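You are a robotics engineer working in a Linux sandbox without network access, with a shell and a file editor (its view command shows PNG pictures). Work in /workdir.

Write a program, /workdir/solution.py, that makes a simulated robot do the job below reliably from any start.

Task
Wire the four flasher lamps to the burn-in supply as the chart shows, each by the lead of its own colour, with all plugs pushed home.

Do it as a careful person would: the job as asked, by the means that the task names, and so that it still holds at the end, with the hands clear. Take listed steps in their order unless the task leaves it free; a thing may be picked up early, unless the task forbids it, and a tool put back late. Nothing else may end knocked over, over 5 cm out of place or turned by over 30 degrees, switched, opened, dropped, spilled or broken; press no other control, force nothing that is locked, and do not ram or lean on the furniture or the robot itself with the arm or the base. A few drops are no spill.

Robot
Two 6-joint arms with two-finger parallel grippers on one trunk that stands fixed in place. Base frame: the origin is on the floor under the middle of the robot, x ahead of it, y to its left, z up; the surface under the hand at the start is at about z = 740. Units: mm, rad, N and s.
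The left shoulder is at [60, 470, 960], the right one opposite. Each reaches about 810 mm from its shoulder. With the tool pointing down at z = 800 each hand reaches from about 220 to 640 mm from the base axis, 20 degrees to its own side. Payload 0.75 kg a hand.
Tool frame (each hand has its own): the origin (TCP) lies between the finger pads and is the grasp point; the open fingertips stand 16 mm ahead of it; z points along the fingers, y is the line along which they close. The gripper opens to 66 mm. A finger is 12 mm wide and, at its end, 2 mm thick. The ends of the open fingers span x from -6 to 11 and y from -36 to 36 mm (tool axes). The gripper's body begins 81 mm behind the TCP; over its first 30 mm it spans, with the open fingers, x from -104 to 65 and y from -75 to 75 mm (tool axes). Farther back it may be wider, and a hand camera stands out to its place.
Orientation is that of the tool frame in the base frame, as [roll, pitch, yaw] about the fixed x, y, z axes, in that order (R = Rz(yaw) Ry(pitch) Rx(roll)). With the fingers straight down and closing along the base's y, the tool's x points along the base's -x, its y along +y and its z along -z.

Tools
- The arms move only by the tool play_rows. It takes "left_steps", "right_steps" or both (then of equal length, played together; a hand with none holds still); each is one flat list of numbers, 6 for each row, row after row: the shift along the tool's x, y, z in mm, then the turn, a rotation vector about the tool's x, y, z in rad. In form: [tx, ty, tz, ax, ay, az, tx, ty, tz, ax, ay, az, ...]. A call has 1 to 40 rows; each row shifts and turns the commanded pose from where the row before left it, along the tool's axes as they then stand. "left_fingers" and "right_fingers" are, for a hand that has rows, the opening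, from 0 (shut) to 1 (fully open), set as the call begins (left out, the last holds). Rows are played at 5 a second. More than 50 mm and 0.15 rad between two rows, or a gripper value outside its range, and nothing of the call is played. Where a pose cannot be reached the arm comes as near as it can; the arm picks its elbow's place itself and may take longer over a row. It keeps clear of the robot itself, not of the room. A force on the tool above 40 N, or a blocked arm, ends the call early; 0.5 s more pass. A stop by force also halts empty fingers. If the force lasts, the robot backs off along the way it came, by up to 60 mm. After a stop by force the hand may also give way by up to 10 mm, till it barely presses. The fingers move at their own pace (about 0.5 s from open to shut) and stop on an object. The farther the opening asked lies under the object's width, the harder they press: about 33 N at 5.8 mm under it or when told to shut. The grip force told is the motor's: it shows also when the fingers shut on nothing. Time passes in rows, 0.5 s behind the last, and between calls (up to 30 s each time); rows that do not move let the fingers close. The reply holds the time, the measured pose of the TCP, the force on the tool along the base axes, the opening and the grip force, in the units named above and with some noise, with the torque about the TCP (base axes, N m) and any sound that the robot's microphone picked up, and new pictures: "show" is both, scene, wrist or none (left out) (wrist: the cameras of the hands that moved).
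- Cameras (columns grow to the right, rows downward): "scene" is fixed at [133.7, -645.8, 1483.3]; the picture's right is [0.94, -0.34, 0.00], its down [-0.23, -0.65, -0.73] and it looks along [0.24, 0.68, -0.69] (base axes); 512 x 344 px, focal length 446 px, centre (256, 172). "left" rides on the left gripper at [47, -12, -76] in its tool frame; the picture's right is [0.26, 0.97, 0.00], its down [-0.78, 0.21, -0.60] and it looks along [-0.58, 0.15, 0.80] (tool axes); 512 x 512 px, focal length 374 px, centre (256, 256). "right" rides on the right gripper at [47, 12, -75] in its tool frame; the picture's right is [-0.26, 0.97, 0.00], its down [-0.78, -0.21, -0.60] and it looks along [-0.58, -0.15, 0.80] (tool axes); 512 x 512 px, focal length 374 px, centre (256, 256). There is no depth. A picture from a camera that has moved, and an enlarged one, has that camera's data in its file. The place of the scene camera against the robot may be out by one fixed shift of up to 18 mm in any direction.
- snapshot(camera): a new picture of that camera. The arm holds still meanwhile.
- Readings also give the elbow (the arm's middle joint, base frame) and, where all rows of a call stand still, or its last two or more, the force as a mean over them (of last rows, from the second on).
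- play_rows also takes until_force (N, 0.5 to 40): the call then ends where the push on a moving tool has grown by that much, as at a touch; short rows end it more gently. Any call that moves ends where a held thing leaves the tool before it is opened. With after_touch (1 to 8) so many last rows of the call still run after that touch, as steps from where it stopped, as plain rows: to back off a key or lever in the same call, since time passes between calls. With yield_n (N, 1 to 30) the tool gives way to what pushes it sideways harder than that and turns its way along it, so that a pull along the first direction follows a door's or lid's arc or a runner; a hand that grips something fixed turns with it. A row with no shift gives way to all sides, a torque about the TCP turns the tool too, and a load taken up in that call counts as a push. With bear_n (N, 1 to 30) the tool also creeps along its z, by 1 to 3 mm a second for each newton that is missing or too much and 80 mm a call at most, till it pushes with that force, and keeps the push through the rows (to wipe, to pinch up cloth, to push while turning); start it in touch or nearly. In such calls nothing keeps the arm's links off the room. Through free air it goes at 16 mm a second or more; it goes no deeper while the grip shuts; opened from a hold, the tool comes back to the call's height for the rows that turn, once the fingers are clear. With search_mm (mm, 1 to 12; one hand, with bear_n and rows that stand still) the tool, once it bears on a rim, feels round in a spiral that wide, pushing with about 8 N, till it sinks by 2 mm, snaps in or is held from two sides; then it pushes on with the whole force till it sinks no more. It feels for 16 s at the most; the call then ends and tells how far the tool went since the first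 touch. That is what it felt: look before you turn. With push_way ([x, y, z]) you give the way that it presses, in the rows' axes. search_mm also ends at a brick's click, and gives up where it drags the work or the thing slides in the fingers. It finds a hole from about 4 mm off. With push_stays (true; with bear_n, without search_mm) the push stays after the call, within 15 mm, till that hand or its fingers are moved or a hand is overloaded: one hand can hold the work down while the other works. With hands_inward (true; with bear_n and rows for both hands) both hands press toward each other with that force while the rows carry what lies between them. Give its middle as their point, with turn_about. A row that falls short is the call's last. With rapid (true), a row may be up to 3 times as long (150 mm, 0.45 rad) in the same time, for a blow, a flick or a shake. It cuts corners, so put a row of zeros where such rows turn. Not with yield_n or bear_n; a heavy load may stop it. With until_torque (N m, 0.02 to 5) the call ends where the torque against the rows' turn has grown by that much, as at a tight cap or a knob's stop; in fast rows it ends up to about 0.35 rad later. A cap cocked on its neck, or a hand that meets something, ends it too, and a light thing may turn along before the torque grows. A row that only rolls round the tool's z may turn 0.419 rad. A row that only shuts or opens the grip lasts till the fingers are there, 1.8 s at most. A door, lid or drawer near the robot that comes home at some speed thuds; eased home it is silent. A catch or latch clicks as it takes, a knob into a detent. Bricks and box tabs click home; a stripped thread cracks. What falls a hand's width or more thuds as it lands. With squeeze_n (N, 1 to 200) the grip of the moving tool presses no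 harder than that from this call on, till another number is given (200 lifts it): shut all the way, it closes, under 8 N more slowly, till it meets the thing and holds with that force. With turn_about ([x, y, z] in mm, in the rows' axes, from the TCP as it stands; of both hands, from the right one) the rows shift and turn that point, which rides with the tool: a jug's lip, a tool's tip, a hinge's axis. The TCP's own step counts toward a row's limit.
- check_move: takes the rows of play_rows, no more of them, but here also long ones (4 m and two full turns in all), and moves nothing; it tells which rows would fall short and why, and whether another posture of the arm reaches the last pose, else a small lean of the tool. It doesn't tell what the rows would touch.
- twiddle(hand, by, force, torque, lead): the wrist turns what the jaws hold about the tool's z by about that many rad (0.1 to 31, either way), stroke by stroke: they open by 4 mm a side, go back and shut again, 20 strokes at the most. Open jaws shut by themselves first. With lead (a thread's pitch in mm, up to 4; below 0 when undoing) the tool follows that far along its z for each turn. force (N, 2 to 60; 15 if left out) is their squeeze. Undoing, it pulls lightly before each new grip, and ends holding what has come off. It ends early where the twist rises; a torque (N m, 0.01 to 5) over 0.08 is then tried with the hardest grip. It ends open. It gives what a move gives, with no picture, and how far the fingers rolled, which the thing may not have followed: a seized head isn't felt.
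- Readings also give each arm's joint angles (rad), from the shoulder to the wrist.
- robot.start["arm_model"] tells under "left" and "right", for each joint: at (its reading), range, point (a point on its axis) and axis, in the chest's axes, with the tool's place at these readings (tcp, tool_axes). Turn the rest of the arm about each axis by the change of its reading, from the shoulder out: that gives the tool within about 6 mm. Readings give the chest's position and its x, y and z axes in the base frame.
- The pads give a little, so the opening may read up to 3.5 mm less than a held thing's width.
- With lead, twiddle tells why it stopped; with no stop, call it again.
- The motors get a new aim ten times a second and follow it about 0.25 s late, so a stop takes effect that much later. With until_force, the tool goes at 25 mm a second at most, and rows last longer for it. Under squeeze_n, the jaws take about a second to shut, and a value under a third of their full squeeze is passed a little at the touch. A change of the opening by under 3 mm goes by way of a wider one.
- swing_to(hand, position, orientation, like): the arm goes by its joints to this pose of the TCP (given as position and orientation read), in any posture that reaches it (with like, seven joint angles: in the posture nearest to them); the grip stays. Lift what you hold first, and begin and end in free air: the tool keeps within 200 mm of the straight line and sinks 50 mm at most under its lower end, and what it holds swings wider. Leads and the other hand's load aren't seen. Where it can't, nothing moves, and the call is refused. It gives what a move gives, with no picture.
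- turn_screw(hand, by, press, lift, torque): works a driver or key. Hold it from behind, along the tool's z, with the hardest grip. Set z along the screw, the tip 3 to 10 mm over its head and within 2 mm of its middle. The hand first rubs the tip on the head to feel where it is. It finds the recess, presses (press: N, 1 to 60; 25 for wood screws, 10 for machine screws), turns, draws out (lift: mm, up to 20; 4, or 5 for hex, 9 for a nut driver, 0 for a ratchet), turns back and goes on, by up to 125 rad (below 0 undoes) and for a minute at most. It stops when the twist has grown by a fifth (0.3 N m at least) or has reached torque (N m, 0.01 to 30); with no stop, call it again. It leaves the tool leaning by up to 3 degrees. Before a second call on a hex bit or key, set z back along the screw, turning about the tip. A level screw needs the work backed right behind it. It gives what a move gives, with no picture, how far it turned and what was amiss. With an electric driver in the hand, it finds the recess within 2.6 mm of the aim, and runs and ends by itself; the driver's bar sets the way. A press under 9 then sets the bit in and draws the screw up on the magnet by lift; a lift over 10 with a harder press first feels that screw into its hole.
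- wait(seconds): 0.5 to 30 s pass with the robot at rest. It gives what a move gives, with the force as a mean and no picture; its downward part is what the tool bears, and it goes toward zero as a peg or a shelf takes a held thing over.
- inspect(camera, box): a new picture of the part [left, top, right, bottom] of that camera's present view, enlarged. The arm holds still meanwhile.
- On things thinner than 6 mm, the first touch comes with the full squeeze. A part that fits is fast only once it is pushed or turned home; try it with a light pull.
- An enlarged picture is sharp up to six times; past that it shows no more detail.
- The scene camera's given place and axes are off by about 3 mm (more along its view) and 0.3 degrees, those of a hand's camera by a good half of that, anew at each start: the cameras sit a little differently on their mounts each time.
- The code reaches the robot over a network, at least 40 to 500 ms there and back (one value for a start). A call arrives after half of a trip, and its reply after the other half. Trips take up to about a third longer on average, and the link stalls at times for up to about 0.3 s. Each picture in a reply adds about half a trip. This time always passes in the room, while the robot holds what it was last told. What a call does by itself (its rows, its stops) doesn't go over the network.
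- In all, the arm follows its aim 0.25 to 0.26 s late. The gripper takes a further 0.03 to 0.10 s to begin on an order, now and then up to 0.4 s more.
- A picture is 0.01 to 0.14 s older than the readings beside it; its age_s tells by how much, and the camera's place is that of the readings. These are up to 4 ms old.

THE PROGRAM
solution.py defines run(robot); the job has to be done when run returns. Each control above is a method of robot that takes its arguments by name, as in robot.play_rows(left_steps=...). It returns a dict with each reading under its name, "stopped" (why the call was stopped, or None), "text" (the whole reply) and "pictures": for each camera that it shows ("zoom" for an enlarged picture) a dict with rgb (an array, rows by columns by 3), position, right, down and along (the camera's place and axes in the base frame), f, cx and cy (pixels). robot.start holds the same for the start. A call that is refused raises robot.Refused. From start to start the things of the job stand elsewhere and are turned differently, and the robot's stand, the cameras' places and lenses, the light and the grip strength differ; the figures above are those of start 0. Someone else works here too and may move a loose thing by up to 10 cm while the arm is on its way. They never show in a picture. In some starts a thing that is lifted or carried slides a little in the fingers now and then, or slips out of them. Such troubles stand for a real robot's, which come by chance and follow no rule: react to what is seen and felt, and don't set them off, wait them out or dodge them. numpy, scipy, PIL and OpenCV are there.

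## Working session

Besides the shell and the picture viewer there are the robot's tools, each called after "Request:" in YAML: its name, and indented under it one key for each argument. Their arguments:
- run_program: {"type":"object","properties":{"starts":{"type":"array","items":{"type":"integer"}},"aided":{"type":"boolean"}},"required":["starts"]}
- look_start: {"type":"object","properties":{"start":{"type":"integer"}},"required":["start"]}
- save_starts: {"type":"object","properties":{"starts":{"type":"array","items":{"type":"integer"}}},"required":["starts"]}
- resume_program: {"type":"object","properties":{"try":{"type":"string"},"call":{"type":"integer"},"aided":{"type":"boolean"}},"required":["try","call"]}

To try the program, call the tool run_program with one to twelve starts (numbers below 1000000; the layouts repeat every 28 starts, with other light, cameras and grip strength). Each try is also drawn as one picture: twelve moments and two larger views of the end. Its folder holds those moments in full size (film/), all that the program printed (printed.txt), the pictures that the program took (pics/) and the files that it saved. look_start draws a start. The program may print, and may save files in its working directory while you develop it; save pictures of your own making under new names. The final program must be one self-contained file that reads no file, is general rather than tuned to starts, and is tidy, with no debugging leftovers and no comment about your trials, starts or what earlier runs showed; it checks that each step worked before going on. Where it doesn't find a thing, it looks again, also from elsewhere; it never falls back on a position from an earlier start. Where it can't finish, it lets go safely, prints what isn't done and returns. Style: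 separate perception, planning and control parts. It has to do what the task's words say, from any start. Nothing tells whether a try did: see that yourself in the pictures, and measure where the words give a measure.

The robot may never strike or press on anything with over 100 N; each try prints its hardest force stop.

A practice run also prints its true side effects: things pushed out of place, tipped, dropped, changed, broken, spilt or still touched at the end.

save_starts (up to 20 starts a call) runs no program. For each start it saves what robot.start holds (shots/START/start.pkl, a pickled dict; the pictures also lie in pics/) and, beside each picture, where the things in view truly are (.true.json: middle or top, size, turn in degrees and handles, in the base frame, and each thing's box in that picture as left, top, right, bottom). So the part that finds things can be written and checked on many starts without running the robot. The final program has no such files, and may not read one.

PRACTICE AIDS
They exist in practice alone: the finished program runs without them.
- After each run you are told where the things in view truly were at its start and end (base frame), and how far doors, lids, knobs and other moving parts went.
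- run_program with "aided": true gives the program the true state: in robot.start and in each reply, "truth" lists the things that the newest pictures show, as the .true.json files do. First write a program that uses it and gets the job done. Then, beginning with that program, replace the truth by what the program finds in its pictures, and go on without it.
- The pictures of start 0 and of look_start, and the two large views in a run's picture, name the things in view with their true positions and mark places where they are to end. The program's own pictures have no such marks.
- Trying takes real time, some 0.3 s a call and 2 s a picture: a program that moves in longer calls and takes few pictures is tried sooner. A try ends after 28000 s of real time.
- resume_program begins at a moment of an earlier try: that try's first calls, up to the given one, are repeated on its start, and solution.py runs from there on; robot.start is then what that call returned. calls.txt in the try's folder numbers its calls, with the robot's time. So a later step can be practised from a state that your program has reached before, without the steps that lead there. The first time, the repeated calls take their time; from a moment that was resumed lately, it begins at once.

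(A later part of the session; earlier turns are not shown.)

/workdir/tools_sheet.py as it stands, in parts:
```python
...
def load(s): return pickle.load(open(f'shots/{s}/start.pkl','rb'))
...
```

View /workdir/runs/004_start0/film.png

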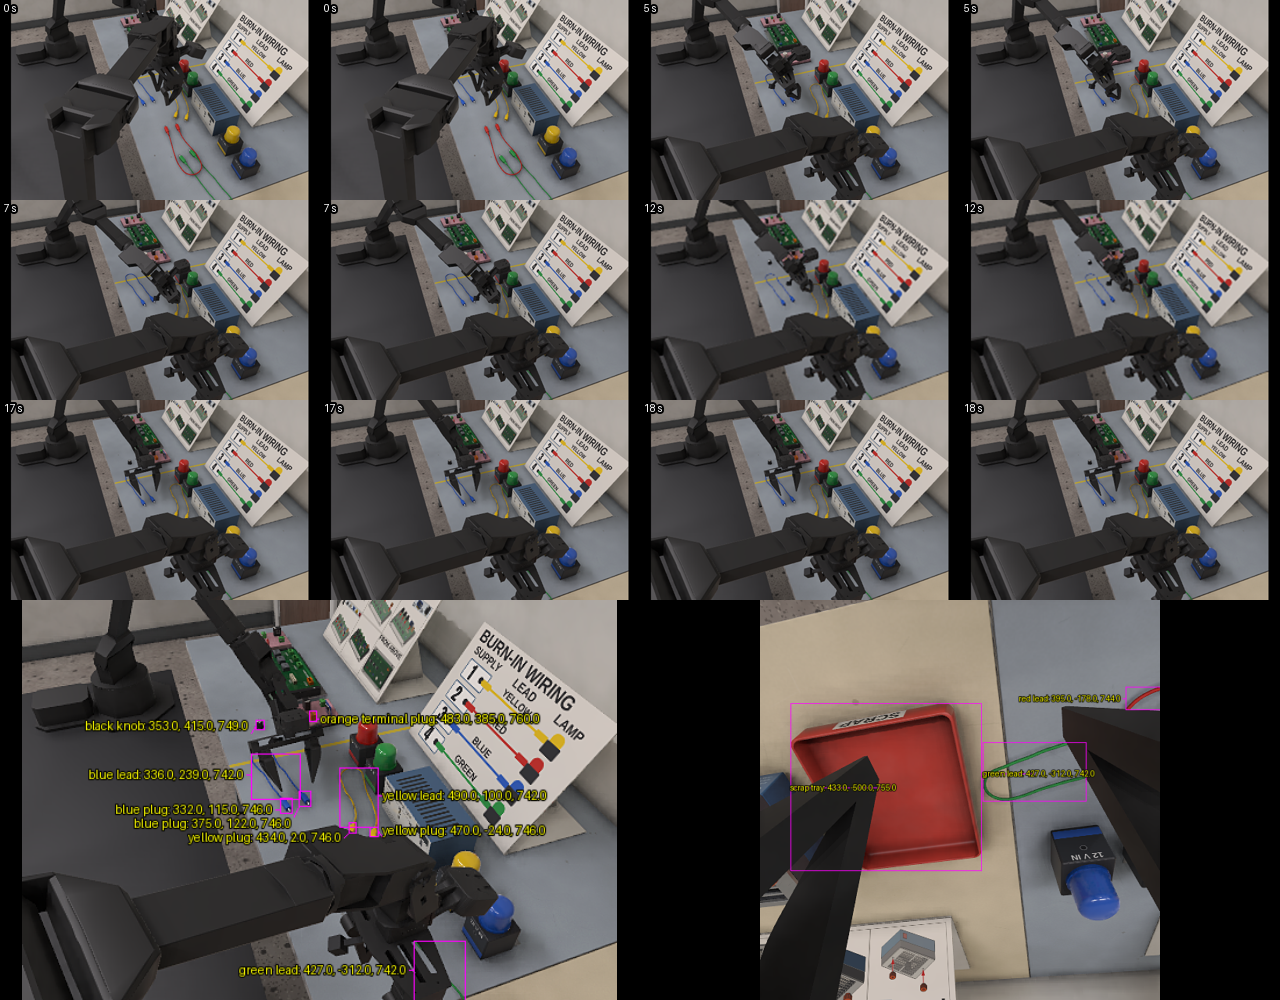

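```bash
cd /workdir; cat > sheet.py <<'EOF'
import sys, numpy as np, cv2, os
from PIL import Image
def sheet(paths, out, cols=4, flip=True, size=512):
    ims=[]
    for p in paths:
        im=np.array(Image.open(p).convert('RGB'))
        if flip and im.shape[0]==512 and im.shape[1]==512: im=im[::-1,::-1]
        h,w=im.shape[:2]; k=size/max(h,w)
        im=cv2.resize(np.ascontiguousarray(im),(int(w*k),int(h*k)),interpolation=cv2.INTER_AREA if k<1 else cv2.INTER_CUBIC)
        c=np.zeros((size,size,3),np.uint8); c[:im.shape[0],:im.shape[1]]=im
        cv2.putText(c,os.path.basename(p)[:-4],(4,18),0,0.55,(255,255,0),2)
        ims.append(c)
    cols=min(cols,len(ims))
    while len(ims)%cols: ims.append(np.zeros_like(ims[0]))
    Image.fromarray(np.vstack([np.hstack(ims[i:i+cols]) for i in range(0,len(ims),cols)])).save(out)
if __name__=='__main__':
    import argparse
    a=argparse.ArgumentParser(); a.add_argument('p',nargs='+'); a.add_argument('-o',default='/workdir/tmp/s.png'); a.add_argument('-c',type=int,default=4); a.add_argument('-s',type=int,default=512); a.add_argument('-n',action='store_true')
    a=a.parse_args(); sheet(a.p,a.o,a.c,not a.n,a.s)
EOF
cd runs/004_start0/pics; python3 /workdir/sheet.py 002_left.png 003_left.png 004_zoom.png 006_left.png 007_left.png 009_zoom.png 010_left.png 011_zoom.png 003_scene.png -c 3
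```

```text
(no output)
```

View /workdir/tmp/s.png

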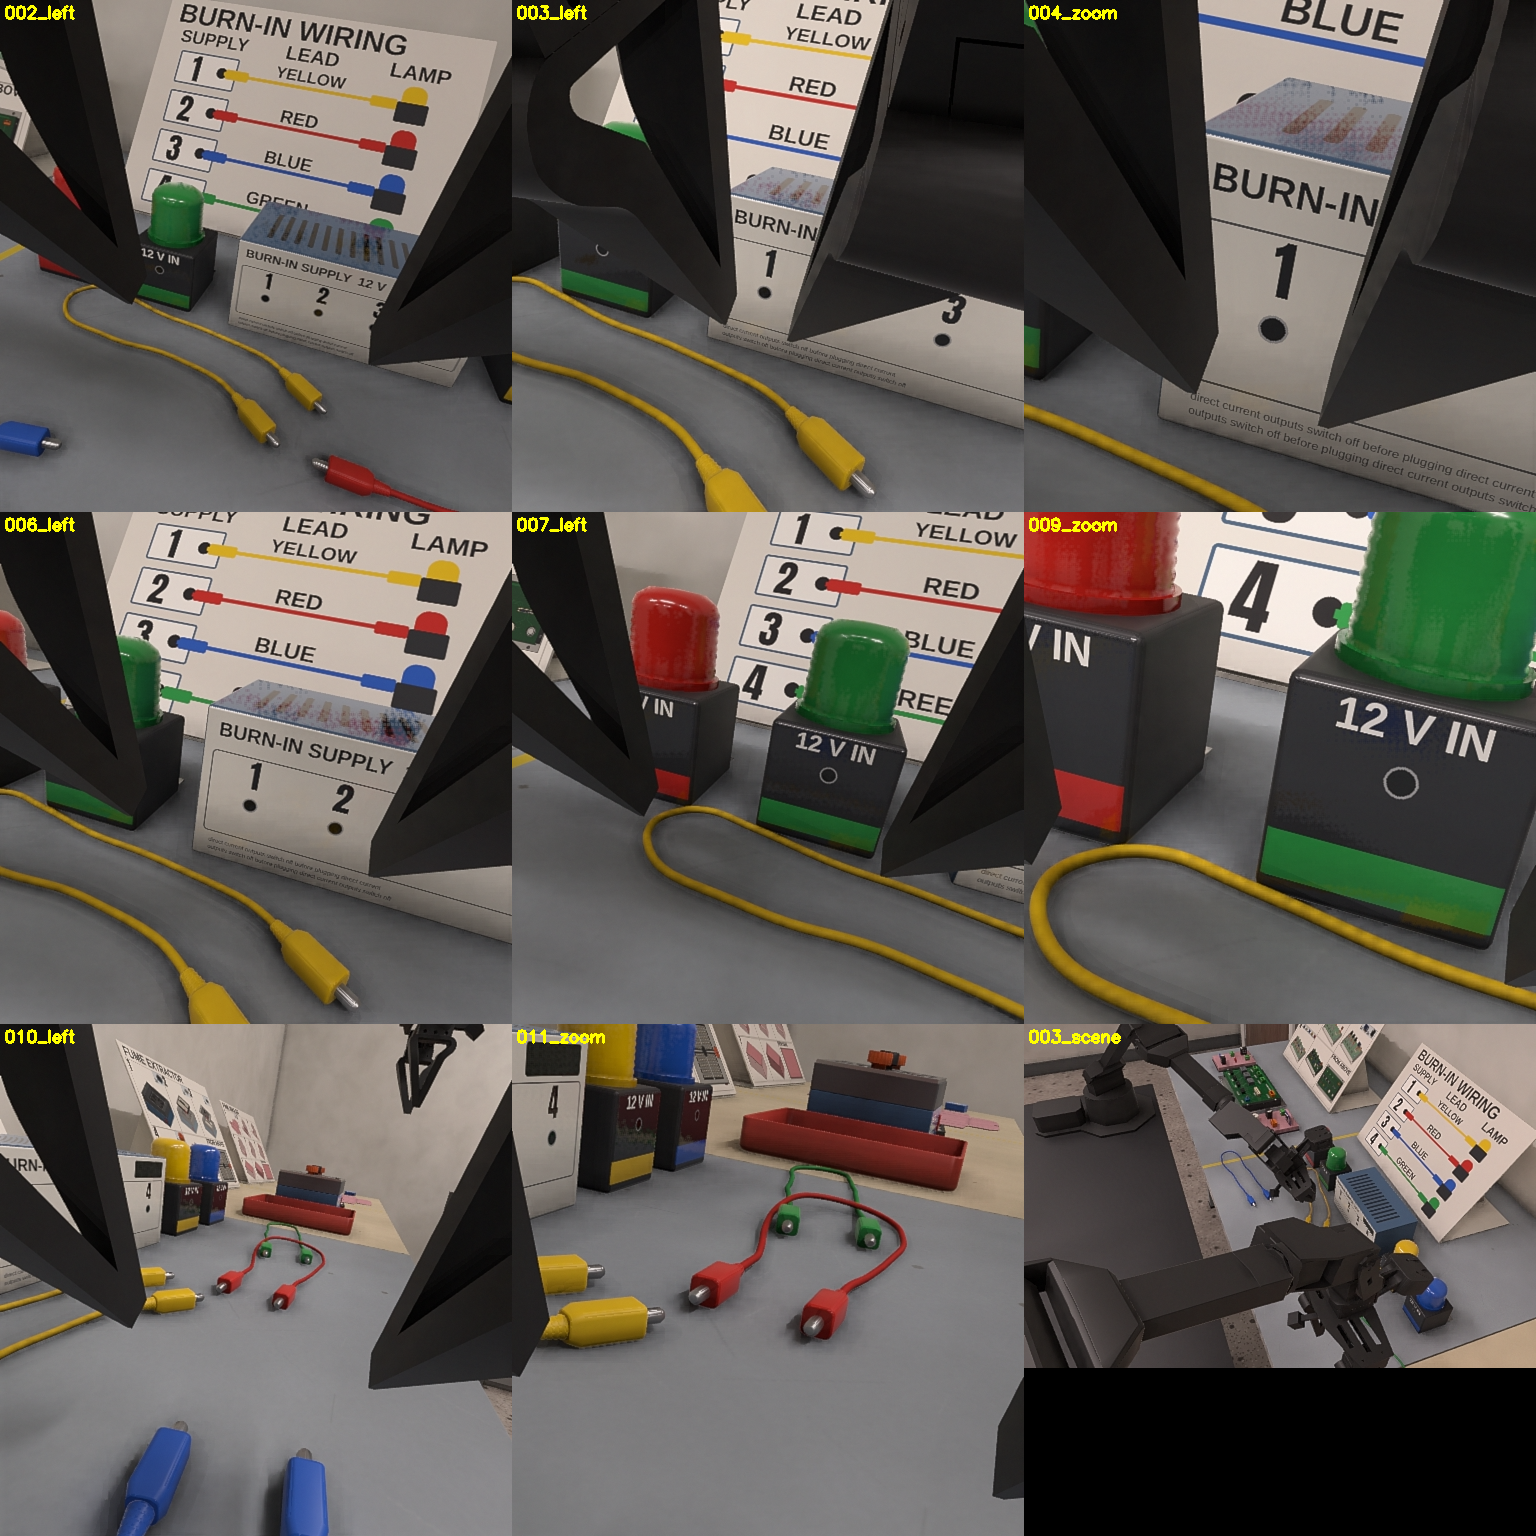

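```bash
cd /workdir
cat > devlib.py <<'EOF'
import numpy as np, os, sys, time, pickle
from scipy.spatial.transform import Rotation as Rot
def rpy(o): return Rot.from_euler('xyz', o).as_matrix()
DOWN = np.diag([-1.0, 1.0, -1.0])
def tool_R(yaw, tilt, roll=0):
    return Rot.from_euler('z', yaw).as_matrix() @ Rot.from_euler('x', roll).as_matrix() @ Rot.from_euler('y', -tilt).as_matrix() @ DOWN
class Arm:
    def __init__(s, robot, side):
        s.r = robot; s.side = side
        s.p = np.array(robot.start[side+'_position']); s.R = rpy(robot.start[side+'_orientation'])
    def rows(s,p,R,step=30,hold=2):
        rv = Rot.from_matrix(s.R.T @ R).as_rotvec()
        n = int(max(1, np.ceil(np.linalg.norm(p-s.p)/step), np.ceil(np.linalg.norm(rv)/0.12)))
        rows = []; Rc = s.R
        for i in range(n):
            rows += list(Rc.T @ (p-s.p)/n) + list(rv/n)
            Rc = Rc @ Rot.from_rotvec(rv/n).as_matrix()
        rows += [0]*6*hold
        return [float(x) for x in rows]
    def go(s, p, R, step=30, hold=2, quiet=False, **kw):
        p = np.array(p, float)
        t=time.time()
        rep = s.r.play_rows(**{s.side+'_steps': s.rows(p,R,step,hold)}, **kw)
        s.p, s.R = p, R
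        pm = np.array(rep[s.side+'_position']); Rm = rpy(rep[s.side+'_orientation'])
        if not quiet: print(s.side, 'cmd', p.round(1), 'err', np.round(pm-p,1), np.round(np.degrees(Rot.from_matrix(Rm@R.T).as_rotvec()),2), rep[s.side+'_force'], rep['stopped'], rep['time_s'], round(time.time()-t,1))
        return rep
def wrist_dist(side,p,R):
    return np.linalg.norm(np.array(p)-200*R[:,2]-np.array([60,470*(1 if side=='left' else -1),960]))
EOF
cat > solution.py <<'EOF'
import sys; sys.path.insert(0,'/workdir')
from devlib import *
def run(robot):
    L = Arm(robot, 'left'); Rr = Arm(robot, 'right')
    log=[robot.start]
    rng=np.random.default_rng(1)
    Rr.go([280,-400,1000], tool_R(0,0.2))
    for arm,sg in ((L,1),(Rr,-1)):
        arm.go([350,sg*150,920], tool_R(0,0.3))
        n=0
        while n<36:
            p=np.array([rng.uniform(260,440), sg*rng.uniform(-80,330), rng.uniform(830,960)])
            aim=np.array([560,rng.uniform(-120,120)+sg*40-30])
            yaw=np.arctan2(aim[1]-p[1],aim[0]-p[0])+rng.normal()*0.25
            R=tool_R(yaw, rng.uniform(0.15,0.6), -sg*rng.uniform(-0.1,0.4))
            if wrist_dist(arm.side,p,R)>575: continue
            n+=1
            log.append(arm.go(p,R,show='wrist',quiet=True))
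            if n%6==0:
                for d in ([0,0,25],[0,0,-25],[0,25,0],[0,-25,0]):
                    arm.go(p+d,R,quiet=True); log.append(arm.go(p,R,show='wrist'))
        arm.go([280,sg*400,1000], tool_R(0,0.2))
    pickle.dump(log,open('log.pkl','wb'))
EOF
```

```text
(no output)
```

Request:
run_program:
  starts: [0,18]
  aided: true

```text
start 0: the program ran to its end; ended at 329 s after 173 calls; force stops 0; side effects: none; picture: runs/005_start0/film.png
truly, at the start (base frame, mm): blue lead middle [336.0, 239.0, 742.0]; blue plug middle [332.0, 115.0, 746.0], turned 105.0 degrees; blue plug middle [375.0, 122.0, 746.0], turned 105.0 degrees; yellow lead middle [490.0, 100.0, 742.0]; yellow plug middle [434.0, 2.0, 746.0], turned 52.0 degrees; yellow plug middle [470.0, -24.0, 746.0], turned 60.0 degrees; green lead middle [427.0, -312.0, 742.0]; green plug middle [379.0, -198.0, 746.0], turned -72.0 degrees; green plug middle [421.0, -189.0, 746.0], turned -86.0 degrees; red lead middle [395.0, -178.0, 744.0]; red plug middle [373.0, -57.0, 746.0], turned -104.0 degrees; red plug middle [417.0, -60.0, 746.0], turned -72.0 degrees; parts holder middle [483.0, 408.0, 748.0], turned -90.0 degrees
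truly, at the end (base frame, mm): blue lead middle [336.0, 239.0, 742.0]; blue plug middle [332.0, 115.0, 746.0], turned 105.0 degrees; blue plug middle [375.0, 122.0, 746.0], turned 105.0 degrees; yellow lead middle [490.0, 100.0, 742.0]; yellow plug middle [434.0, 2.0, 746.0], turned 52.0 degrees; yellow plug middle [470.0, -24.0, 746.0], turned 60.0 degrees; green lead middle [427.0, -312.0, 742.0]; green plug middle [379.0, -198.0, 746.0], turned -72.0 degrees; green plug middle [421.0, -189.0, 746.0], turned -86.0 degrees; red lead middle [395.0, -178.0, 744.0]; red plug middle [373.0, -57.0, 746.0], turned -104.0 degrees; red plug middle [417.0, -60.0, 746.0], turned -72.0 degrees; scrap tray middle [433.0, -500.0, 755.0], turned -90.0 degrees; black knob middle [353.0, 415.0, 749.0], turned -90.0 degrees; yellow fuse middle [439.0, 385.0, 760.0], turned 0.0 degrees; buzzer middle [439.0, 431.0, 761.0], turned -90.0 degrees
[-0.01 -0.   -0.09] [1.9, 4.5, -2.0] None 196.4 1.5
right cmd [ 329.4 -149.8  910.6] err [ 0.7 -3.3  0.3] [ 0.04 -0.23 -0.29] [-1.2, -3.2, 1.2] None 199.2 1.5
right cmd [ 288.9 -101.2  887.1] err [ -17.  -141.5  -39.9] [14.06 -1.16  9.72] [-0.3, -2.5, 0.7] None 216.5 1.3
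right cmd [ 288.9 -101.2  887.1] err [ -17.6 -136.7  -43.8] [14.33 -1.14 10.44] [0.3, 4.3, -2.1] None 219.7 6.6
right cmd [ 288.9 -101.2  887.1] err [ -16.5 -134.3  -41.5] [14.22 -1.14 10.1 ] [2.0, 3.8, -1.4] None 222.7 6.5
right cmd [ 288.9 -101.2  887.1] err [ -18.7 -131.8  -40.7] [14.04 -1.16  9.32] [-1.1, -3.4, -0.1] None 226.2 7.7
right cmd [332.2 -63.9 956.6] err [139.4 -44.6 -20.1] [ 19.12   0.96 -45.52] [-3.1, -2.3, -0.1] None 244.2 4.6
right cmd [332.2 -63.9 956.6] err [136.7 -42.1 -35. ] [ 17.8    1.61 -45.67] [2.1, 2.9, -1.6] None 247.0 2.0
right cmd [332.2 -63.9 956.6] err [137.8 -41.4 -32.4] [ 18.     1.48 -45.7 ] [7.3, 5.3, -0.2] None 249.7 2.2
right cmd [332.2 -63.9 956.6] err [135.8 -43.  -23.2] [ 18.79   1.08 -45.61] [-6.5, -4.7, -1.6] None 252.5 2.2
right cmd [ 290.  -295.4  850.4] err [ -7.8 109.3 -34.3] [ 15.13  -1.59 -55.33] [-1.5, -2.1, 2.5] None 270.2 1.5
right cmd [ 290.  -295.4  850.4] err [ -8.7 106.2 -15.3] [ 14.43  -1.62 -55.76] [1.0, 2.9, -2.7] None 272.7 1.4
right cmd [ 290.  -295.4  850.4] err [ -5.1 107.1 -13.8] [ 14.67  -1.66 -55.82] [3.2, 3.9, -1.3] None 275.4 1.6
right cmd [ 290.  -295.4  850.4] err [ -9.9 106.8 -11.1] [ 14.74  -1.67 -55.62] [-3.1, -3.1, 0.5] None 278.2 1.5
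right cmd [394.3 -67.2 841.3] err [133.9 -85.   31.6] [ 14.52  -1.02 -55.68] [-3.8, -4.1, 0.3] None 294.9 5.7
right cmd [394.3 -67.2 841.3] err [133.3 -83.7  17.6] [ 13.59  -0.85 -56.07] [9.6, 7.5, -1.5] None 297.7 5.5
right cmd [394.3 -67.2 841.3] err [133.5 -83.4  17.5] [ 13.4   -0.69 -55.56] [10.4, 7.6, -2.2] None 300.4 4.3
right cmd [394.3 -67.2 841.3] err [132.1 -83.9  30.2] [ 14.55  -1.52 -56.09] [-8.3, -7.6, 0.4] None 303.2 1.9
right cmd [ 277.  -292.4  928.1] err [ 57.6 -48.8  -4.4] [ 24.3  -15.2  -49.93] [1.8, -0.5, -0.2] None 319.5 1.3
right cmd [ 277.  -292.4  928.1] err [ 57.5 -48.5  -4.8] [ 24.36 -15.01 -50.12] [2.7, 1.0, -0.4] None 321.5 1.2
right cmd [ 277.  -292.4  928.1] err [ 52.7 -52.1  -8.3] [ 24.24 -15.08 -49.47] [3.0, 2.8, 0.8] None 324.6 1.7
right cmd [ 277.  -292.4  928.1] err [ 50.2 -57.5 -11.3] [ 24.27 -15.27 -50.21] [-2.0, -2.1, -1.0] None 327.3 1.4
right cmd [ 280. -400. 1000.] err [ 46.4  49.6 -84.2] [ 29.64 -27.38 -16.54] [-0.4, -0.8, -1.1] None 328.6 0.8

start 18: the program ran to its end; ended at 349 s after 173 calls; force stops 0; side effects: none; picture: runs/005_start18/film.png
truly, at the start (base frame, mm): blue lead middle [329.0, 268.0, 742.0]; blue plug middle [279.0, 155.0, 746.0], turned 83.0 degrees; blue plug middle [321.0, 145.0, 746.0], turned 82.0 degrees; yellow lead middle [459.0, 306.0, 742.0]; yellow plug middle [469.0, 183.0, 746.0], turned 115.0 degrees; yellow plug middle [511.0, 195.0, 746.0], turned 107.0 degrees; green lead middle [454.0, 35.0, 742.0]; green plug middle [368.0, 124.0, 746.0], turned -54.0 degrees; green plug middle [405.0, 149.0, 746.0], turned -60.0 degrees; red lead middle [488.0, -100.0, 743.0]; red plug middle [436.0, -2.0, 746.0], turned -37.0 degrees; red plug middle [470.0,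 25.0, 746.0], turned -119.0 degrees; yellow fuse middle [439.0, 535.0, 760.0], turned 0.0 degrees; orange terminal plug middle [483.0, 535.0, 760.0], turned 90.0 degrees; timer card middle [525.0, 535.0, 769.0], turned -90.0 degrees; buzzer middle [439.0, 581.0, 761.0], turned -90.0 degrees
truly, at the end (base frame, mm): blue lead middle [329.0, 268.0, 742.0]; blue plug middle [279.0, 155.0, 746.0], turned 83.0 degrees; blue plug middle [321.0, 145.0, 746.0], turned 82.0 degrees; yellow lead middle [459.0, 306.0, 742.0]; yellow plug middle [469.0, 183.0, 746.0], turned 115.0 degrees; yellow plug middle [511.0, 195.0, 746.0], turned 107.0 degrees; green lead middle [454.0, 35.0, 742.0]; green plug middle [368.0, 124.0, 746.0], turned -54.0 degrees; green plug middle [405.0, 149.0, 746.0], turned -60.0 degrees; red lead middle [488.0, -100.0, 743.0]; red plug middle [436.0, -2.0, 746.0], turned -37.0 degrees; red plug middle [470.0, 25.0, 746.0], turned -119.0 degrees; scrap tray middle [433.0, -350.0, 755.0], turned -90.0 degrees; black knob middle [353.0, 565.0, 749.0], turned -90.0 degrees; yellow fuse middle [439.0, 535.0, 760.0], turned 0.0 degrees; thumb nut middle [448.0, -482.0, 831.0], turned -90.0 degrees
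0.01  0.17 -0.26] [2.1, 5.4, -1.4] None 206.4 1.6
right cmd [ 329.4 -149.8  910.6] err [-0.3 -4.5  2. ] [ 0.14 -0.11  0.  ] [-1.4, -4.8, 0.3] None 209.4 1.6
right cmd [ 288.9 -101.2  887.1] err [ -17.  -132.4  -57.8] [13.43 -1.81 10.84] [-1.7, -1.7, 4.7] None 227.6 4.0
right cmd [ 288.9 -101.2  887.1] err [ -18.  -136.4  -41.8] [13.79 -1.3  10.03] [0.9, 3.1, -0.7] None 230.2 3.1
right cmd [ 288.9 -101.2  887.1] err [ -17.  -133.1  -39.2] [13.81 -1.12  9.98] [2.3, 4.7, -0.3] None 233.3 5.6
right cmd [ 288.9 -101.2  887.1] err [ -18.3 -135.7  -37.9] [13.98 -1.35  9.28] [-1.5, -3.3, 0.8] None 236.8 6.1
right cmd [332.2 -63.9 956.6] err [137.7 -49.4 -18.1] [ 19.12   1.11 -45.89] [-3.1, -3.4, -0.2] None 255.7 2.5
right cmd [332.2 -63.9 956.6] err [135.8 -46.3 -33.4] [ 18.07   1.73 -46.14] [3.6, 3.6, -1.1] None 258.7 2.3
right cmd [332.2 -63.9 956.6] err [136.3 -46.  -29.8] [ 18.22   1.64 -46.12] [6.9, 6.8, -0.8] None 261.6 1.6
right cmd [332.2 -63.9 956.6] err [133.6 -48.5 -20.7] [ 19.09   1.25 -46.03] [-6.2, -4.7, -0.5] None 264.6 1.5
right cmd [ 290.  -295.4  850.4] err [ -9.3 105.  -25.5] [ 15.37  -1.43 -54.03] [-2.2, -2.8, 2.8] None 283.5 2.9
right cmd [ 290.  -295.4  850.4] err [ -9.7 103.1 -10.3] [ 14.79  -1.67 -54.81] [3.0, 2.9, -0.7] None 286.2 7.5
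right cmd [ 290.  -295.4  850.4] err [ -8.2 102.5 -12.5] [ 14.66  -1.61 -54.46] [2.9, 3.4, -1.3] None 289.1 5.7
right cmd [ 290.  -295.4  850.4] err [-11.9 102.1  -8.7] [ 15.03  -1.59 -54.07] [-3.2, -3.0, 0.3] None 292.1 6.3
right cmd [394.3 -67.2 841.3] err [128.5 -83.5  33.1] [ 14.53  -0.94 -54.69] [-6.8, -6.4, 1.0] None 309.8 1.9
right cmd [394.3 -67.2 841.3] err [129.  -81.4  20.6] [ 13.93  -0.86 -55.05] [8.7, 7.9, -1.9] None 312.7 3.3
right cmd [394.3 -67.2 841.3] err [128.1 -82.   18.5] [ 13.68  -0.6  -54.48] [10.3, 8.8, -1.2] None 315.6 3.3
right cmd [394.3 -67.2 841.3] err [129.1 -81.9  32.7] [ 14.73  -1.32 -54.82] [-8.1, -7.9, 0.4] None 318.6 1.4
right cmd [ 277.  -292.4  928.1] err [-14.6  81.3 -11.8] [ 13.67  -0.29 -51.86] [0.4, -0.3, 3.0] None 337.7 1.4
right cmd [ 277.  -292.4  928.1] err [-17.   79.2 -21.5] [ 12.25  -0.06 -51.82] [-0.3, -0.1, -3.3] None 340.6 1.4
right cmd [ 277.  -292.4  928.1] err [-15.3  81.9 -16.6] [ 12.93  -0.17 -51.77] [3.1, 3.4, 0.1] None 343.6 1.4
right cmd [ 277.  -292.4  928.1] err [-21.3  78.7 -17.2] [ 12.99  -0.14 -51.58] [-2.7, -3.0, 0.1] None 346.5 1.5
right cmd [ 280. -400. 1000.] err [-107.2  105.7  -42.9] [ 12.36  -0.41 -51.59] [-0.2, -0.4, -2.9] None 349.0 1.3
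```

```bash
cd /workdir; python3 - <<'EOF'
import pickle,numpy as np
log=pickle.load(open('runs/005_start0/log.pkl','rb'))
keys=set(log[1].keys())
for i,r in enumerate(log):
    ex=[k for k in r if k not in keys and k!='arm_model']
    if ex: print(i,r['right_position'],r['right_joint angles'],{k:r[k] for k in ex})
EOF
grep left runs/005_start0/printed.txt | cut -c1-130 | head -30
```

```text
36 [278.7, -399.3, 999.6] [0.363, -0.539, 0.0, 2.286, -0.061, 1.208, 0.384] {'left hand out of reach, approached as far as the arm can': "row 7 (row 7: the arm can't take that pose from this posture; short by 13.0 mm and 0.105 rad)"}
61 [339.3, 43.0, 951.5] [1.084, 0.695, 0.0, 0.897, -0.037, 1.316, 0.709] {"right joints allow a turn about the tool's z of": [2.269, -3.665]}
62 [276.5, -174.7, 909.7] [1.014, -0.12, 0.0, 2.382, -0.464, 0.318, 1.299] {"right joints allow a turn about the tool's z of": [1.745, -4.363]}
63 [376.9, -203.2, 853.4] [0.85, 0.192, 0.0, 2.238, -1.094, 0.358, 1.948] {"right joints allow a turn about the tool's z of": [1.047, -5.061]}
64 [432.8, -66.2, 927.7] [0.925, 0.611, 0.0, 1.141, -0.293, 1.241, 1.698] {"right joints allow a turn about the tool's z of": [1.222, -4.712]}
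65 [363.2, -125.8, 881.2] [1.012, 0.291, 0.0, 1.908, -0.641, 0.679, 1.154] {"right joints allow a turn about the tool's z of": [1.92, -4.189]}
66 [328.7, -147.6, 909.1] [1.009, 0.061, 0.0, 2.164, -0.677, 0.457, 1.45] {"right joints allow a turn about the tool's z of": [1.571, -4.538]}
67 [330.4, -147.1, 914.8] [1.009, 0.051, 0.0, 2.164, -0.696, 0.457, 1.466] {"right joints allow a turn about the tool's z of": [1.571, -4.538]}
68 [326.5, -152.9, 903.1] [1.007, 0.063, 0.0, 2.185, -0.703, 0.45, 1.48] {"right joints allow a turn about the tool's z of": [1.571, -4.538]}
69 [329.7, -148.8, 909.2] [1.007, 0.061, 0.0, 2.168, -0.695, 0.457, 1.47] {"right joints allow a turn about the tool's z of": [1.571, -4.538]}
70 [330.1, -153.1, 910.9] [1.0, 0.047, 0.0, 2.178, -0.693, 0.456, 1.463] {"right joints allow a turn about the tool's z of": [1.571, -4.538]}
71 [365.1, -245.2, 870.7] [0.595, 0.038, 0.0, 2.32, 0.265, 0.291, -0.461] {"right joints allow a turn about the tool's z of": [3.491, -2.618]}
72 [401.1, -257.7, 854.6] [0.417, 0.281, 0.0, 1.962, 0.394, 0.82, -0.904] {"right joints allow a turn about the tool's z of": [3.84, -2.094]}
73 [354.3, -119.0, 902.3] [0.923, 0.206, 0.0, 1.922, -0.211, 0.592, 1.361] {"right joints allow a turn about the tool's z of": [1.571, -4.363]}
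74 [352.5, -47.3, 854.4] [1.101, 0.522, 0.0, 1.595, -0.506, 0.81, 1.59] {"right joints allow a turn about the tool's z of": [1.396, -4.538]}
75 [271.4, -239.1, 838.2] [0.857, -0.037, 0.0, 2.644, -2.477, 0.073, 2.958] {'right hand out of reach, approached as far as the arm can': 'row 8 (row 8: joint 6 at its end (1 is at the shoulder); short by 19.0 mm and 0.052 rad)', "right joints allow a turn about the tool's z of": [0.175, -6.283]}
76 [271.6, -239.6, 838.1] [0.857, -0.037, 0.0, 2.644, -2.464, 0.073, 2.951] {'right hand out of reach, approached as far as the arm can': "row 1 (row 1: the arm can't take that pose from this posture; short by 25.0 mm and 0.052 rad)", "right joints allow a turn about the tool's z of": [0.349, -6.109]}
77 [271.9, -242.7, 847.2] [0.85, -0.082, 0.0, 2.642, -1.789, 0.047, 2.271] {'right hand out of reach, approached as far as the arm can': "row 1 (row 1: the arm can't take that pose from this posture; short by 23.0 mm and 0.0 rad)", "right joints allow a turn about the tool's z of": [0.698, -5.76]}
78 [271.3, -237.9, 843.3] [0.857, -0.056, 0.0, 2.639, -2.323, 0.052, 2.8] {'right hand out of reach, approached as far as the arm can': "row 1 (row 1: the arm can't take that pose from this posture; short by 4.0 mm and 0.0 rad)", "right joints allow a turn about the tool's z of": [0.698, -5.934]}
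79 [272.4, -235.5, 845.6] [0.866, -0.059, 0.0, 2.625, -1.92, 0.049, 2.41] {"right joints allow a turn about the tool's z of": [0.698, -5.934]}
80 [270.2, -233.0, 846.4] [0.89, -0.059, 0.0, 2.621, -1.682, 0.072, 2.203] {"right joints allow a turn about the tool's z of": [1.047, -5.411]}
81 [294.0, -246.4, 846.4] [0.826, -0.038, 0.0, 2.621, -2.131, 0.119, 3.037] {'right hand out of reach, approached as far as the arm can': 'row 5 (row 5: joint 6 at its end (1 is at the shoulder); short by 9.0 mm and 0.122 rad)', "right joints allow a turn about the tool's z of": [0.0, -6.109]}
82 [296.3, -251.8, 846.2] [0.784, -0.045, 0.0, 2.621, -2.236, 0.079, 3.06] {'right hand out of reach, approached as far as the arm can': 'row 1 (row 1: joint 6 at its end (1 is at the shoulder); short by 8.0 mm and 0.052 rad)', "right joints allow a turn about the tool's z of": [0.175, -6.283]}
83 [536.0, -74.5, 831.9] [0.792, 0.777, 0.0, 1.265, -0.534, 0.642, 2.414] {"right joints allow a turn about the tool's z of": [0.524, -5.411]}
84 [491.3, -89.4, 911.9] [0.805, 0.494, 0.0, 1.489, -0.405, 0.634, 2.187] {"right joints allow a turn about the tool's z of": [0.873, -5.236]}
85 [467.1, -223.4, 804.3] [0.394, 0.469, 0.0, 2.023, 1.356, 0.372, -1.096] {"right joints allow a turn about the tool's z of": [4.189, -1.92]}
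86 [470.3, -110.2, 934.1] [0.723, 0.555, 0.0, 1.197, -0.009, 1.176, 1.662] {"right joints allow a turn about the tool's z of": [1.396, -4.712]}
87 [471.6, -108.5, 936.5] [0.724, 0.557, 0.0, 1.187, -0.009, 1.18, 1.665] {"right joints allow a turn about the tool's z of": [1.396, -4.712]}
88 [468.9, -106.0, 921.6] [0.731, 0.585, 0.0, 1.187, -0.01, 1.178, 1.672] {"right joints allow a turn about the tool's z of": [1.396, -4.712]}
89 [470.0, -105.3, 924.2] [0.731, 0.585, 0.0, 1.178, -0.01, 1.18, 1.672] {"right joints allow a turn about the tool's z of": [1.396, -4.712]}
90 [468.0, -106.9, 933.4] [0.731, 0.557, 0.0, 1.197, -0.01, 1.176, 1.672] {"right joints allow a turn about the tool's z of": [1.396, -4.712]}
91 [283.5, -232.4, 842.4] [0.953, 0.0, 0.0, 2.623, -2.026, 0.251, 3.049] {'right hand out of reach, approached as far as the arm can': 'row 9 (row 9: joint 6 at its end (1 is at the shoulder); short by 20.0 mm and 0.07 rad)', "right joints allow a turn about the tool's z of": [0.0, -6.109]}
92 [392.8, -174.3, 815.2] [0.757, 0.344, 0.0, 2.138, -0.555, 0.129, 1.703] {"right joints allow a turn about the tool's z of": [1.396, -4.887]}
93 [498.6, -38.3, 879.2] [0.888, 0.929, 0.0, 0.74, -0.363, 1.292, 2.244] {"right joints allow a turn about the tool's z of": [0.698, -5.236]}
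94 [551.1, -66.3, 854.9] [0.777, 1.208, 0.0, 0.255, -0.286, 1.508, 2.21] {'right hand out of reach, approached as far as the arm can': 'row 3 (row 3: joint 2 at its end (1 is at the shoulder); short by 5.0 mm and 0.017 rad)', "right joints allow a turn about the tool's z of": [0.698, -5.236]}
95 [316.4, -154.2, 863.3] [1.126, 0.241, 0.0, 2.079, -0.801, 0.726, 2.276] {"right joints allow a turn about the tool's z of": [0.698, -5.236]}
96 [283.5, -182.7, 816.4] [0.99, 0.175, 0.0, 2.471, -2.121, 0.171, 3.056] {'right hand out of reach, approached as far as the arm can': 'row 6 (row 6: joint 6 at its end (1 is at the shoulder); short by 5.0 mm and 0.035 rad)', "right joints allow a turn about the tool's z of": [0.0, -6.109]}
97 [282.2, -186.1, 816.1] [0.988, 0.169, 0.0, 2.484, -2.142, 0.175, 3.072] {"right joints allow a turn about the tool's z of": [0.0, -6.109]}
98 [281.3, -189.2, 835.1] [0.986, 0.091, 0.0, 2.477, -1.553, 0.15, 2.482] {"right joints allow a turn about the tool's z of": [0.524, -5.585]}
99 [284.9, -188.3, 836.6] [0.977, 0.093, 0.0, 2.468, -1.527, 0.147, 2.449] {"right joints allow a turn about the tool's z of": [0.524, -5.585]}
100 [280.1, -188.6, 839.3] [0.991, 0.077, 0.0, 2.478, -1.51, 0.15, 2.44] {"right joints allow a turn about the tool's z of": [0.698, -5.585]}
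101 [339.9, -183.1, 950.8] [0.833, -0.145, 0.0, 2.327, -0.363, 0.199, 1.145] {"right joints allow a turn about the tool's z of": [1.92, -4.189]}
102 [375.7, -162.2, 944.8] [1.016, 0.152, 0.0, 1.923, -0.775, 0.864, 1.799] {"right joints allow a turn about the tool's z of": [1.222, -4.712]}
103 [438.9, -139.1, 970.7] [0.761, 0.337, 0.0, 1.442, -0.122, 1.094, 1.679] {"right joints allow a turn about the tool's z of": [1.396, -4.712]}
104 [393.1, -134.5, 943.5] [0.862, 0.147, 0.0, 1.894, -0.318, 0.585, 1.805] {"right joints allow a turn about the tool's z of": [1.222, -4.887]}
105 [496.9, -151.8, 859.7] [0.674, 0.747, 0.0, 1.1, -0.124, 1.276, 2.538] {"right joints allow a turn about the tool's z of": [0.524, -5.585]}
106 [526.9, -153.2, 871.8] [0.714, 0.862, 0.0, 0.878, -0.344, 1.422, 2.311] {"right joints allow a turn about the tool's z of": [0.698, -5.236]}
107 [528.2, -152.2, 872.9] [0.714, 0.867, 0.0, 0.862, -0.346, 1.428, 2.299] {"right joints allow a turn about the tool's z of": [0.698, -5.236]}
108 [527.6, -150.9, 858.9] [0.717, 0.899, 0.0, 0.85, -0.346, 1.428, 2.309] {"right joints allow a turn about the tool's z of": [0.698, -5.236]}
109 [527.8, -150.6, 858.8] [0.717, 0.899, 0.0, 0.85, -0.346, 1.428, 2.299] {"right joints allow a turn about the tool's z of": [0.698, -5.236]}
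110 [526.4, -151.1, 871.5] [0.721, 0.864, 0.0, 0.874, -0.351, 1.421, 2.318] {"right joints allow a turn about the tool's z of": [0.698, -5.236]}
111 [445.8, -199.6, 952.1] [0.709, 0.154, 0.0, 1.838, -0.363, 0.7, 1.506] {"right joints allow a turn about the tool's z of": [1.571, -4.538]}
112 [588.1, -133.4, 929.5] [0.679, 1.08, 0.0, 0.276, -0.358, 1.588, 1.967] {'right hand out of reach, approached as far as the arm can': 'row 7 (row 7: the arm is stretched; short by 16.0 mm and 0.07 rad)', "right joints allow a turn about the tool's z of": [1.047, -4.887]}
113 [371.6, -203.8, 874.4] [0.768, 0.155, 0.0, 2.087, -0.239, 0.555, 1.477] {"right joints allow a turn about the tool's z of": [1.571, -4.538]}
114 [330.5, -358.9, 925.0] [0.351, -0.471, 0.0, 2.77, -1.265, -0.059, 2.044] {"right joints allow a turn about the tool's z of": [1.047, -5.411]}
115 [339.8, -347.2, 921.8] [0.398, -0.405, 0.0, 2.717, -1.531, -0.023, 2.281] {'right hand out of reach, approached as far as the arm can': 'row 1 (row 1: joint 6 at its end (1 is at the shoulder); short by 6.0 mm and 0.017 rad)', "right joints allow a turn about the tool's z of": [0.349, -6.283]}
116 [336.3, -341.7, 922.7] [0.419, -0.41, 0.0, 2.719, -1.585, -0.024, 2.374] {'right hand out of reach, approached as far as the arm can': 'row 1 (row 1: joint 6 at its end (1 is at the shoulder); short by 21.0 mm and 0.052 rad)', "right joints allow a turn about the tool's z of": [0.873, -6.283]}
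117 [334.6, -341.2, 923.7] [0.419, -0.419, 0.0, 2.723, -1.709, -0.031, 2.492] {'right hand out of reach, approached as far as the arm can': "row 1 (row 1: the arm can't take that pose from this posture; short by 25.0 mm and 0.0 rad)", "right joints allow a turn about the tool's z of": [0.698, -6.283]}
118 [334.5, -340.9, 923.3] [0.419, -0.419, 0.0, 2.723, -1.684, -0.031, 2.473] {'right hand out of reach, approached as far as the arm can': "row 1 (row 1: the arm can't take that pose from this posture; short by 24.0 mm and 0.0 rad)", "right joints allow a turn about the tool's z of": [1.047, -6.283]}
119 [329.7, -344.5, 919.8] [0.405, -0.429, 0.0, 2.745, -1.459, -0.047, 2.227] {"right joints allow a turn about the tool's z of": [1.222, -5.236]}
120 [327.2, -349.9, 916.8] [0.389, -0.436, 0.0, 2.765, -1.166, -0.052, 1.934] {"right joints allow a turn about the tool's z of": [1.222, -5.411]}
left cmd [350. 150. 920.] err [-2.  -0.5 -3.2] [ 0.31  0.51 -0.28] [4.4, -5.0, -0.4] None 4.8 1.2
left cmd [366.7  26.6 939.2] err [ 1.5 -1.2  6.6] [-0.62 -0.27 -0.06] [0.6, -0.3, 2.3] None 22.4 1.6
left cmd [366.7  26.6 939.2] err [ -0.3   3.1 -12.7] [1.21 0.53 0.3 ] [-0.1, -0.2, -3.0] None 25.2 1.6
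left cmd [366.7  26.6 939.2] err [0.5 0.3 3.1] [-0.21 -0.18  0.33] [-2.9, 7.1, -0.8] None 28.0 1.7
left cmd [366.7  26.6 939.2] err [-0.5 -2.5 -6.1] [ 0.64  0.34 -0.22] [4.1, -8.2, -1.3] None 30.8 1.6
left cmd [292.1  82.5 830.8] err [ 2.5 -1.3  6.3] [-0.75 -0.53 -0.15] [0.9, -0.2, 2.1] None 48.8 2.3
left cmd [292.1  82.5 830.8] err [-0.9  4.7 -7. ] [0.91 0.33 0.09] [0.7, -0.5, -3.2] None 51.6 2.1
left cmd [292.1  82.5 830.8] err [0.2 2.2 2.8] [-0.19 -0.2  -0.11] [-2.1, 5.4, 1.3] None 54.3 2.6
left cmd [292.1  82.5 830.8] err [ 0.5 -0.4 -4.1] [ 0.38  0.23 -0.01] [2.2, -5.7, -2.9] None 57.1 2.5
left cmd [399.4 244.4 928.7] err [-0.2 -1.4  5.8] [-0.91 -0.34  0.08] [0.0, 0.4, 2.3] None 76.4 2.1
left cmd [399.4 244.4 928.7] err [-3.9  0.2 -7.1] [-0.3   1.14 -0.43] [0.4, 0.6, -3.8] None 79.2 2.1
left cmd [399.4 244.4 928.7] err [-2.8  0.8  1.3] [-0.66  0.29 -0.21] [-3.6, 2.3, -0.3] None 82.0 2.0
left cmd [399.4 244.4 928.7] err [-0.6 -2.4 -1.5] [-0.56  0.62 -0.02] [4.3, -2.6, -1.4] None 84.8 1.6
left cmd [297.7 291.1 832.2] err [ 0.7  0.7 16.8] [ 0.35  0.54 -6.37] [0.8, -1.0, 2.0] None 103.1 1.4
left cmd [297.7 291.1 832.2] err [-3.9  3.8 29.6] [ 0.96  1.79 -6.18] [-0.3, -0.8, -3.9] None 105.5 1.6
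left cmd [297.7 291.1 832.2] err [-2.4  5.7 33. ] [ 0.74  1.24 -6.21] [-2.6, 2.0, 1.8] None 108.4 1.4
left cmd [297.7 291.1 832.2] err [-0.9  0.1 33.6] [ 0.58  1.2  -6.29] [2.3, -3.3, -1.7] None 111.2 1.7
left cmd [389.1  33.3 847.4] err [-25.8  -7.1  34.5] [ 0.49  0.81 -6.11] [0.2, -1.8, 2.0] None 130.0 1.4
left cmd [389.1  33.3 847.4] err [-31.8  -0.7  13.4] [ 2.11  2.35 -6.79] [0.6, 0.7, -3.5] None 132.8 1.4
left cmd [389.1  33.3 847.4] err [-30.   -1.8  27.9] [ 1.03  1.32 -6.68] [-3.3, 5.6, -1.2] None 135.5 1.5
left cmd [389.1  33.3 847.4] err [-30.7  -5.3  18.3] [ 1.76  1.88 -6.37] [4.0, -6.4, -1.6] None 138.3 1.4
left cmd [433.4 228.9 873.9] err [ -6.3 -12.3  37.3] [ 0.64  0.81 -6.27] [0.1, -0.1, 3.2] None 158.4 1.3
left cmd [433.4 228.9 873.9] err [-10.6 -11.3  22.7] [ 1.07  2.65 -6.67] [-0.1, 0.5, -3.6] None 161.1 1.3
left cmd [433.4 228.9 873.9] err [-10.2  -9.8  30.3] [ 0.97  1.63 -6.61] [-5.1, 1.9, -0.6] None 163.9 1.4
left cmd [433.4 228.9 873.9] err [ -6.7 -13.1  26.8] [ 0.87  1.83 -6.09] [4.9, -2.5, -0.8] None 166.7 1.5
left cmd [ 280.  400. 1000.] err [15.5 -2.  36.3] [ 0.39  1.24 -6.56] [2.6, -1.4, 0.4] None 170.1 1.8
```

```bash
cd /workdir
cat > kin.py <<'EOF'
import numpy as np
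from scipy.spatial.transform import Rotation as Rot
IDX=[0,1,3,4,5,6]
def rodr(a,t):
    K=np.array([[0,-a[2],a[1]],[a[2],0,-a[0]],[-a[1],a[0],0]])
    return np.eye(3)+np.sin(t)*K+(1-np.cos(t))*K@K
class Chain:
    def __init__(s,m):
        s.at=np.array(m['at'])[IDX]; s.pt=np.array(m['point'])[IDX]+[0,0,960]; s.ax=np.array(m['axis'])[IDX]
        s.ax/=np.linalg.norm(s.ax,axis=1)[:,None]
        s.tcp=np.array(m['tcp'])+[0,0,960]; s.R=Rot.from_matrix(np.array(m['tool_axes']).T).as_matrix()
    def fk(s,q,full=False):
        R=np.eye(3); t=np.zeros(3); P=[];A=[]
        for i in range(6):
            P.append(R@s.pt[i]+t); A.append(R@s.ax[i])
            Q=rodr(s.ax[i],q[i]-s.at[i]); t=R@(s.pt[i]-Q@s.pt[i])+t; R=R@Q
        if full: return R@s.tcp+t, R@s.R, np.array(P), np.array(A)
        return R@s.tcp+t, R@s.R
    def jac(s,q):
        p,R,P,A=s.fk(q,True)
        return p,R,np.vstack([np.cross(A,p-P).T,A.T])
    def ik(s,p,R,q):
        q=np.array(q,float)
        for _ in range(30):
            pp,RR,J=s.jac(q)
            e=np.r_[p-pp,Rot.from_matrix(R@RR.T).as_rotvec()*200]; J[3:]*=200
            if np.abs(e).max()<1e-4: break
            q+=np.linalg.solve(J.T@J+1e-1*np.eye(6),J.T@e)
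        return q
EOF
python3 - <<'EOF'
import pickle,numpy as np
from kin import *
np.set_printoptions(precision=2,suppress=True,linewidth=150)
for st in (0,18):
  log=pickle.load(open(f'runs/005_start{st}/log.pkl','rb'))
  for side in ('left','right'):
    c=Chain(log[0]['arm_model'][side]); E=[];C=[]
    for r in log:
        if side not in r['pictures']: continue
        p,R=c.fk(np.array(r[side+'_joint angles'])[IDX]); Rm=Rot.from_euler('xyz',r[side+'_orientation']).as_matrix(); pm=np.array(r[side+'_position'])
        E.append(np.r_[p-pm,np.degrees(Rot.from_matrix(R@Rm.T).as_rotvec())])
        P=r['pictures'][side]; Rc=np.array([P['right'],P['down'],P['along']]).T
        C.append(np.r_[Rm.T@(P['position']-pm),np.degrees(Rot.from_matrix(Rm.T@Rc).as_rotvec())])
    E=np.array(E);C=np.array(C); print(st,side,E.mean(0),E.std(0),'cam',C.mean(0),C.std(0))
    if st==0:
        p,R,P,A=c.fk(np.zeros(6),True); print(p,R.T,P,A,sep='\n')
EOF
```

```text
0 left [-0.05 -0.04  0.09 -0.01 -0.01  0.01] [0.27 0.29 0.4  0.05 0.07 0.05] cam [ 45.88 -12.88 -74.72 -31.12 -23.93  72.43] [0.31 0.73 0.24 0.05 0.05 0.04]
[ 119.48  469.97 1759.77]
[[ 1. -0.  0.]
 [ 0.  1. -0.]
 [-0.  0.  1.]]
[[  60.    470.    911.9 ]
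 [  60.    470.    960.  ]
 [ 119.55  470.04 1260.02]
 [ 119.57  469.98 1460.02]
 [ 119.52  469.95 1560.01]
 [ 119.56  470.01 1664.84]]
[[ 0.  0. -1.]
 [ 0.  1.  0.]
 [ 0.  1. -0.]
 [ 0. -0. -1.]
 [ 0.  1. -0.]
 [ 0.  0. -1.]]
0 right [ 0.   -0.01 -0.01  0.01 -0.   -0.02] [0.23 0.28 0.29 0.05 0.05 0.06] cam [ 47.75  11.91 -76.23 -25.62 -33.34 100.84] [0.59 0.52 0.33 0.05 0.05 0.05]
[ 119.37 -469.9  1759.79]
[[ 1.  0.  0.]
 [-0.  1. -0.]
 [-0.  0.  1.]]
[[  60.   -470.    912.  ]
 [  60.   -470.    960.  ]
 [ 119.47 -470.   1259.99]
 [ 119.51 -469.98 1460.03]
 [ 119.48 -469.96 1560.05]
 [ 119.5  -469.95 1664.77]]
[[ 0.  0.  1.]
 [-0.  1.  0.]
 [-0.  1. -0.]
 [-0.  0.  1.]
 [-0.  1.  0.]
 [-0.  0.  1.]]
18 left [-0.02  0.05 -0.02  0.    0.01 -0.  ] [0.28 0.25 0.31 0.06 0.05 0.06] cam [ 46.1  -11.97 -74.99 -31.09 -23.97  72.47] [0.25 0.56 0.31 0.04 0.04 0.03]
18 right [ 0.04  0.03 -0.    0.    0.   -0.01] [0.25 0.31 0.31 0.06 0.05 0.06] cam [ 47.14  11.66 -76.02 -25.62 -33.38 100.84] [0.58 0.24 0.29 0.04 0.05 0.04]
```

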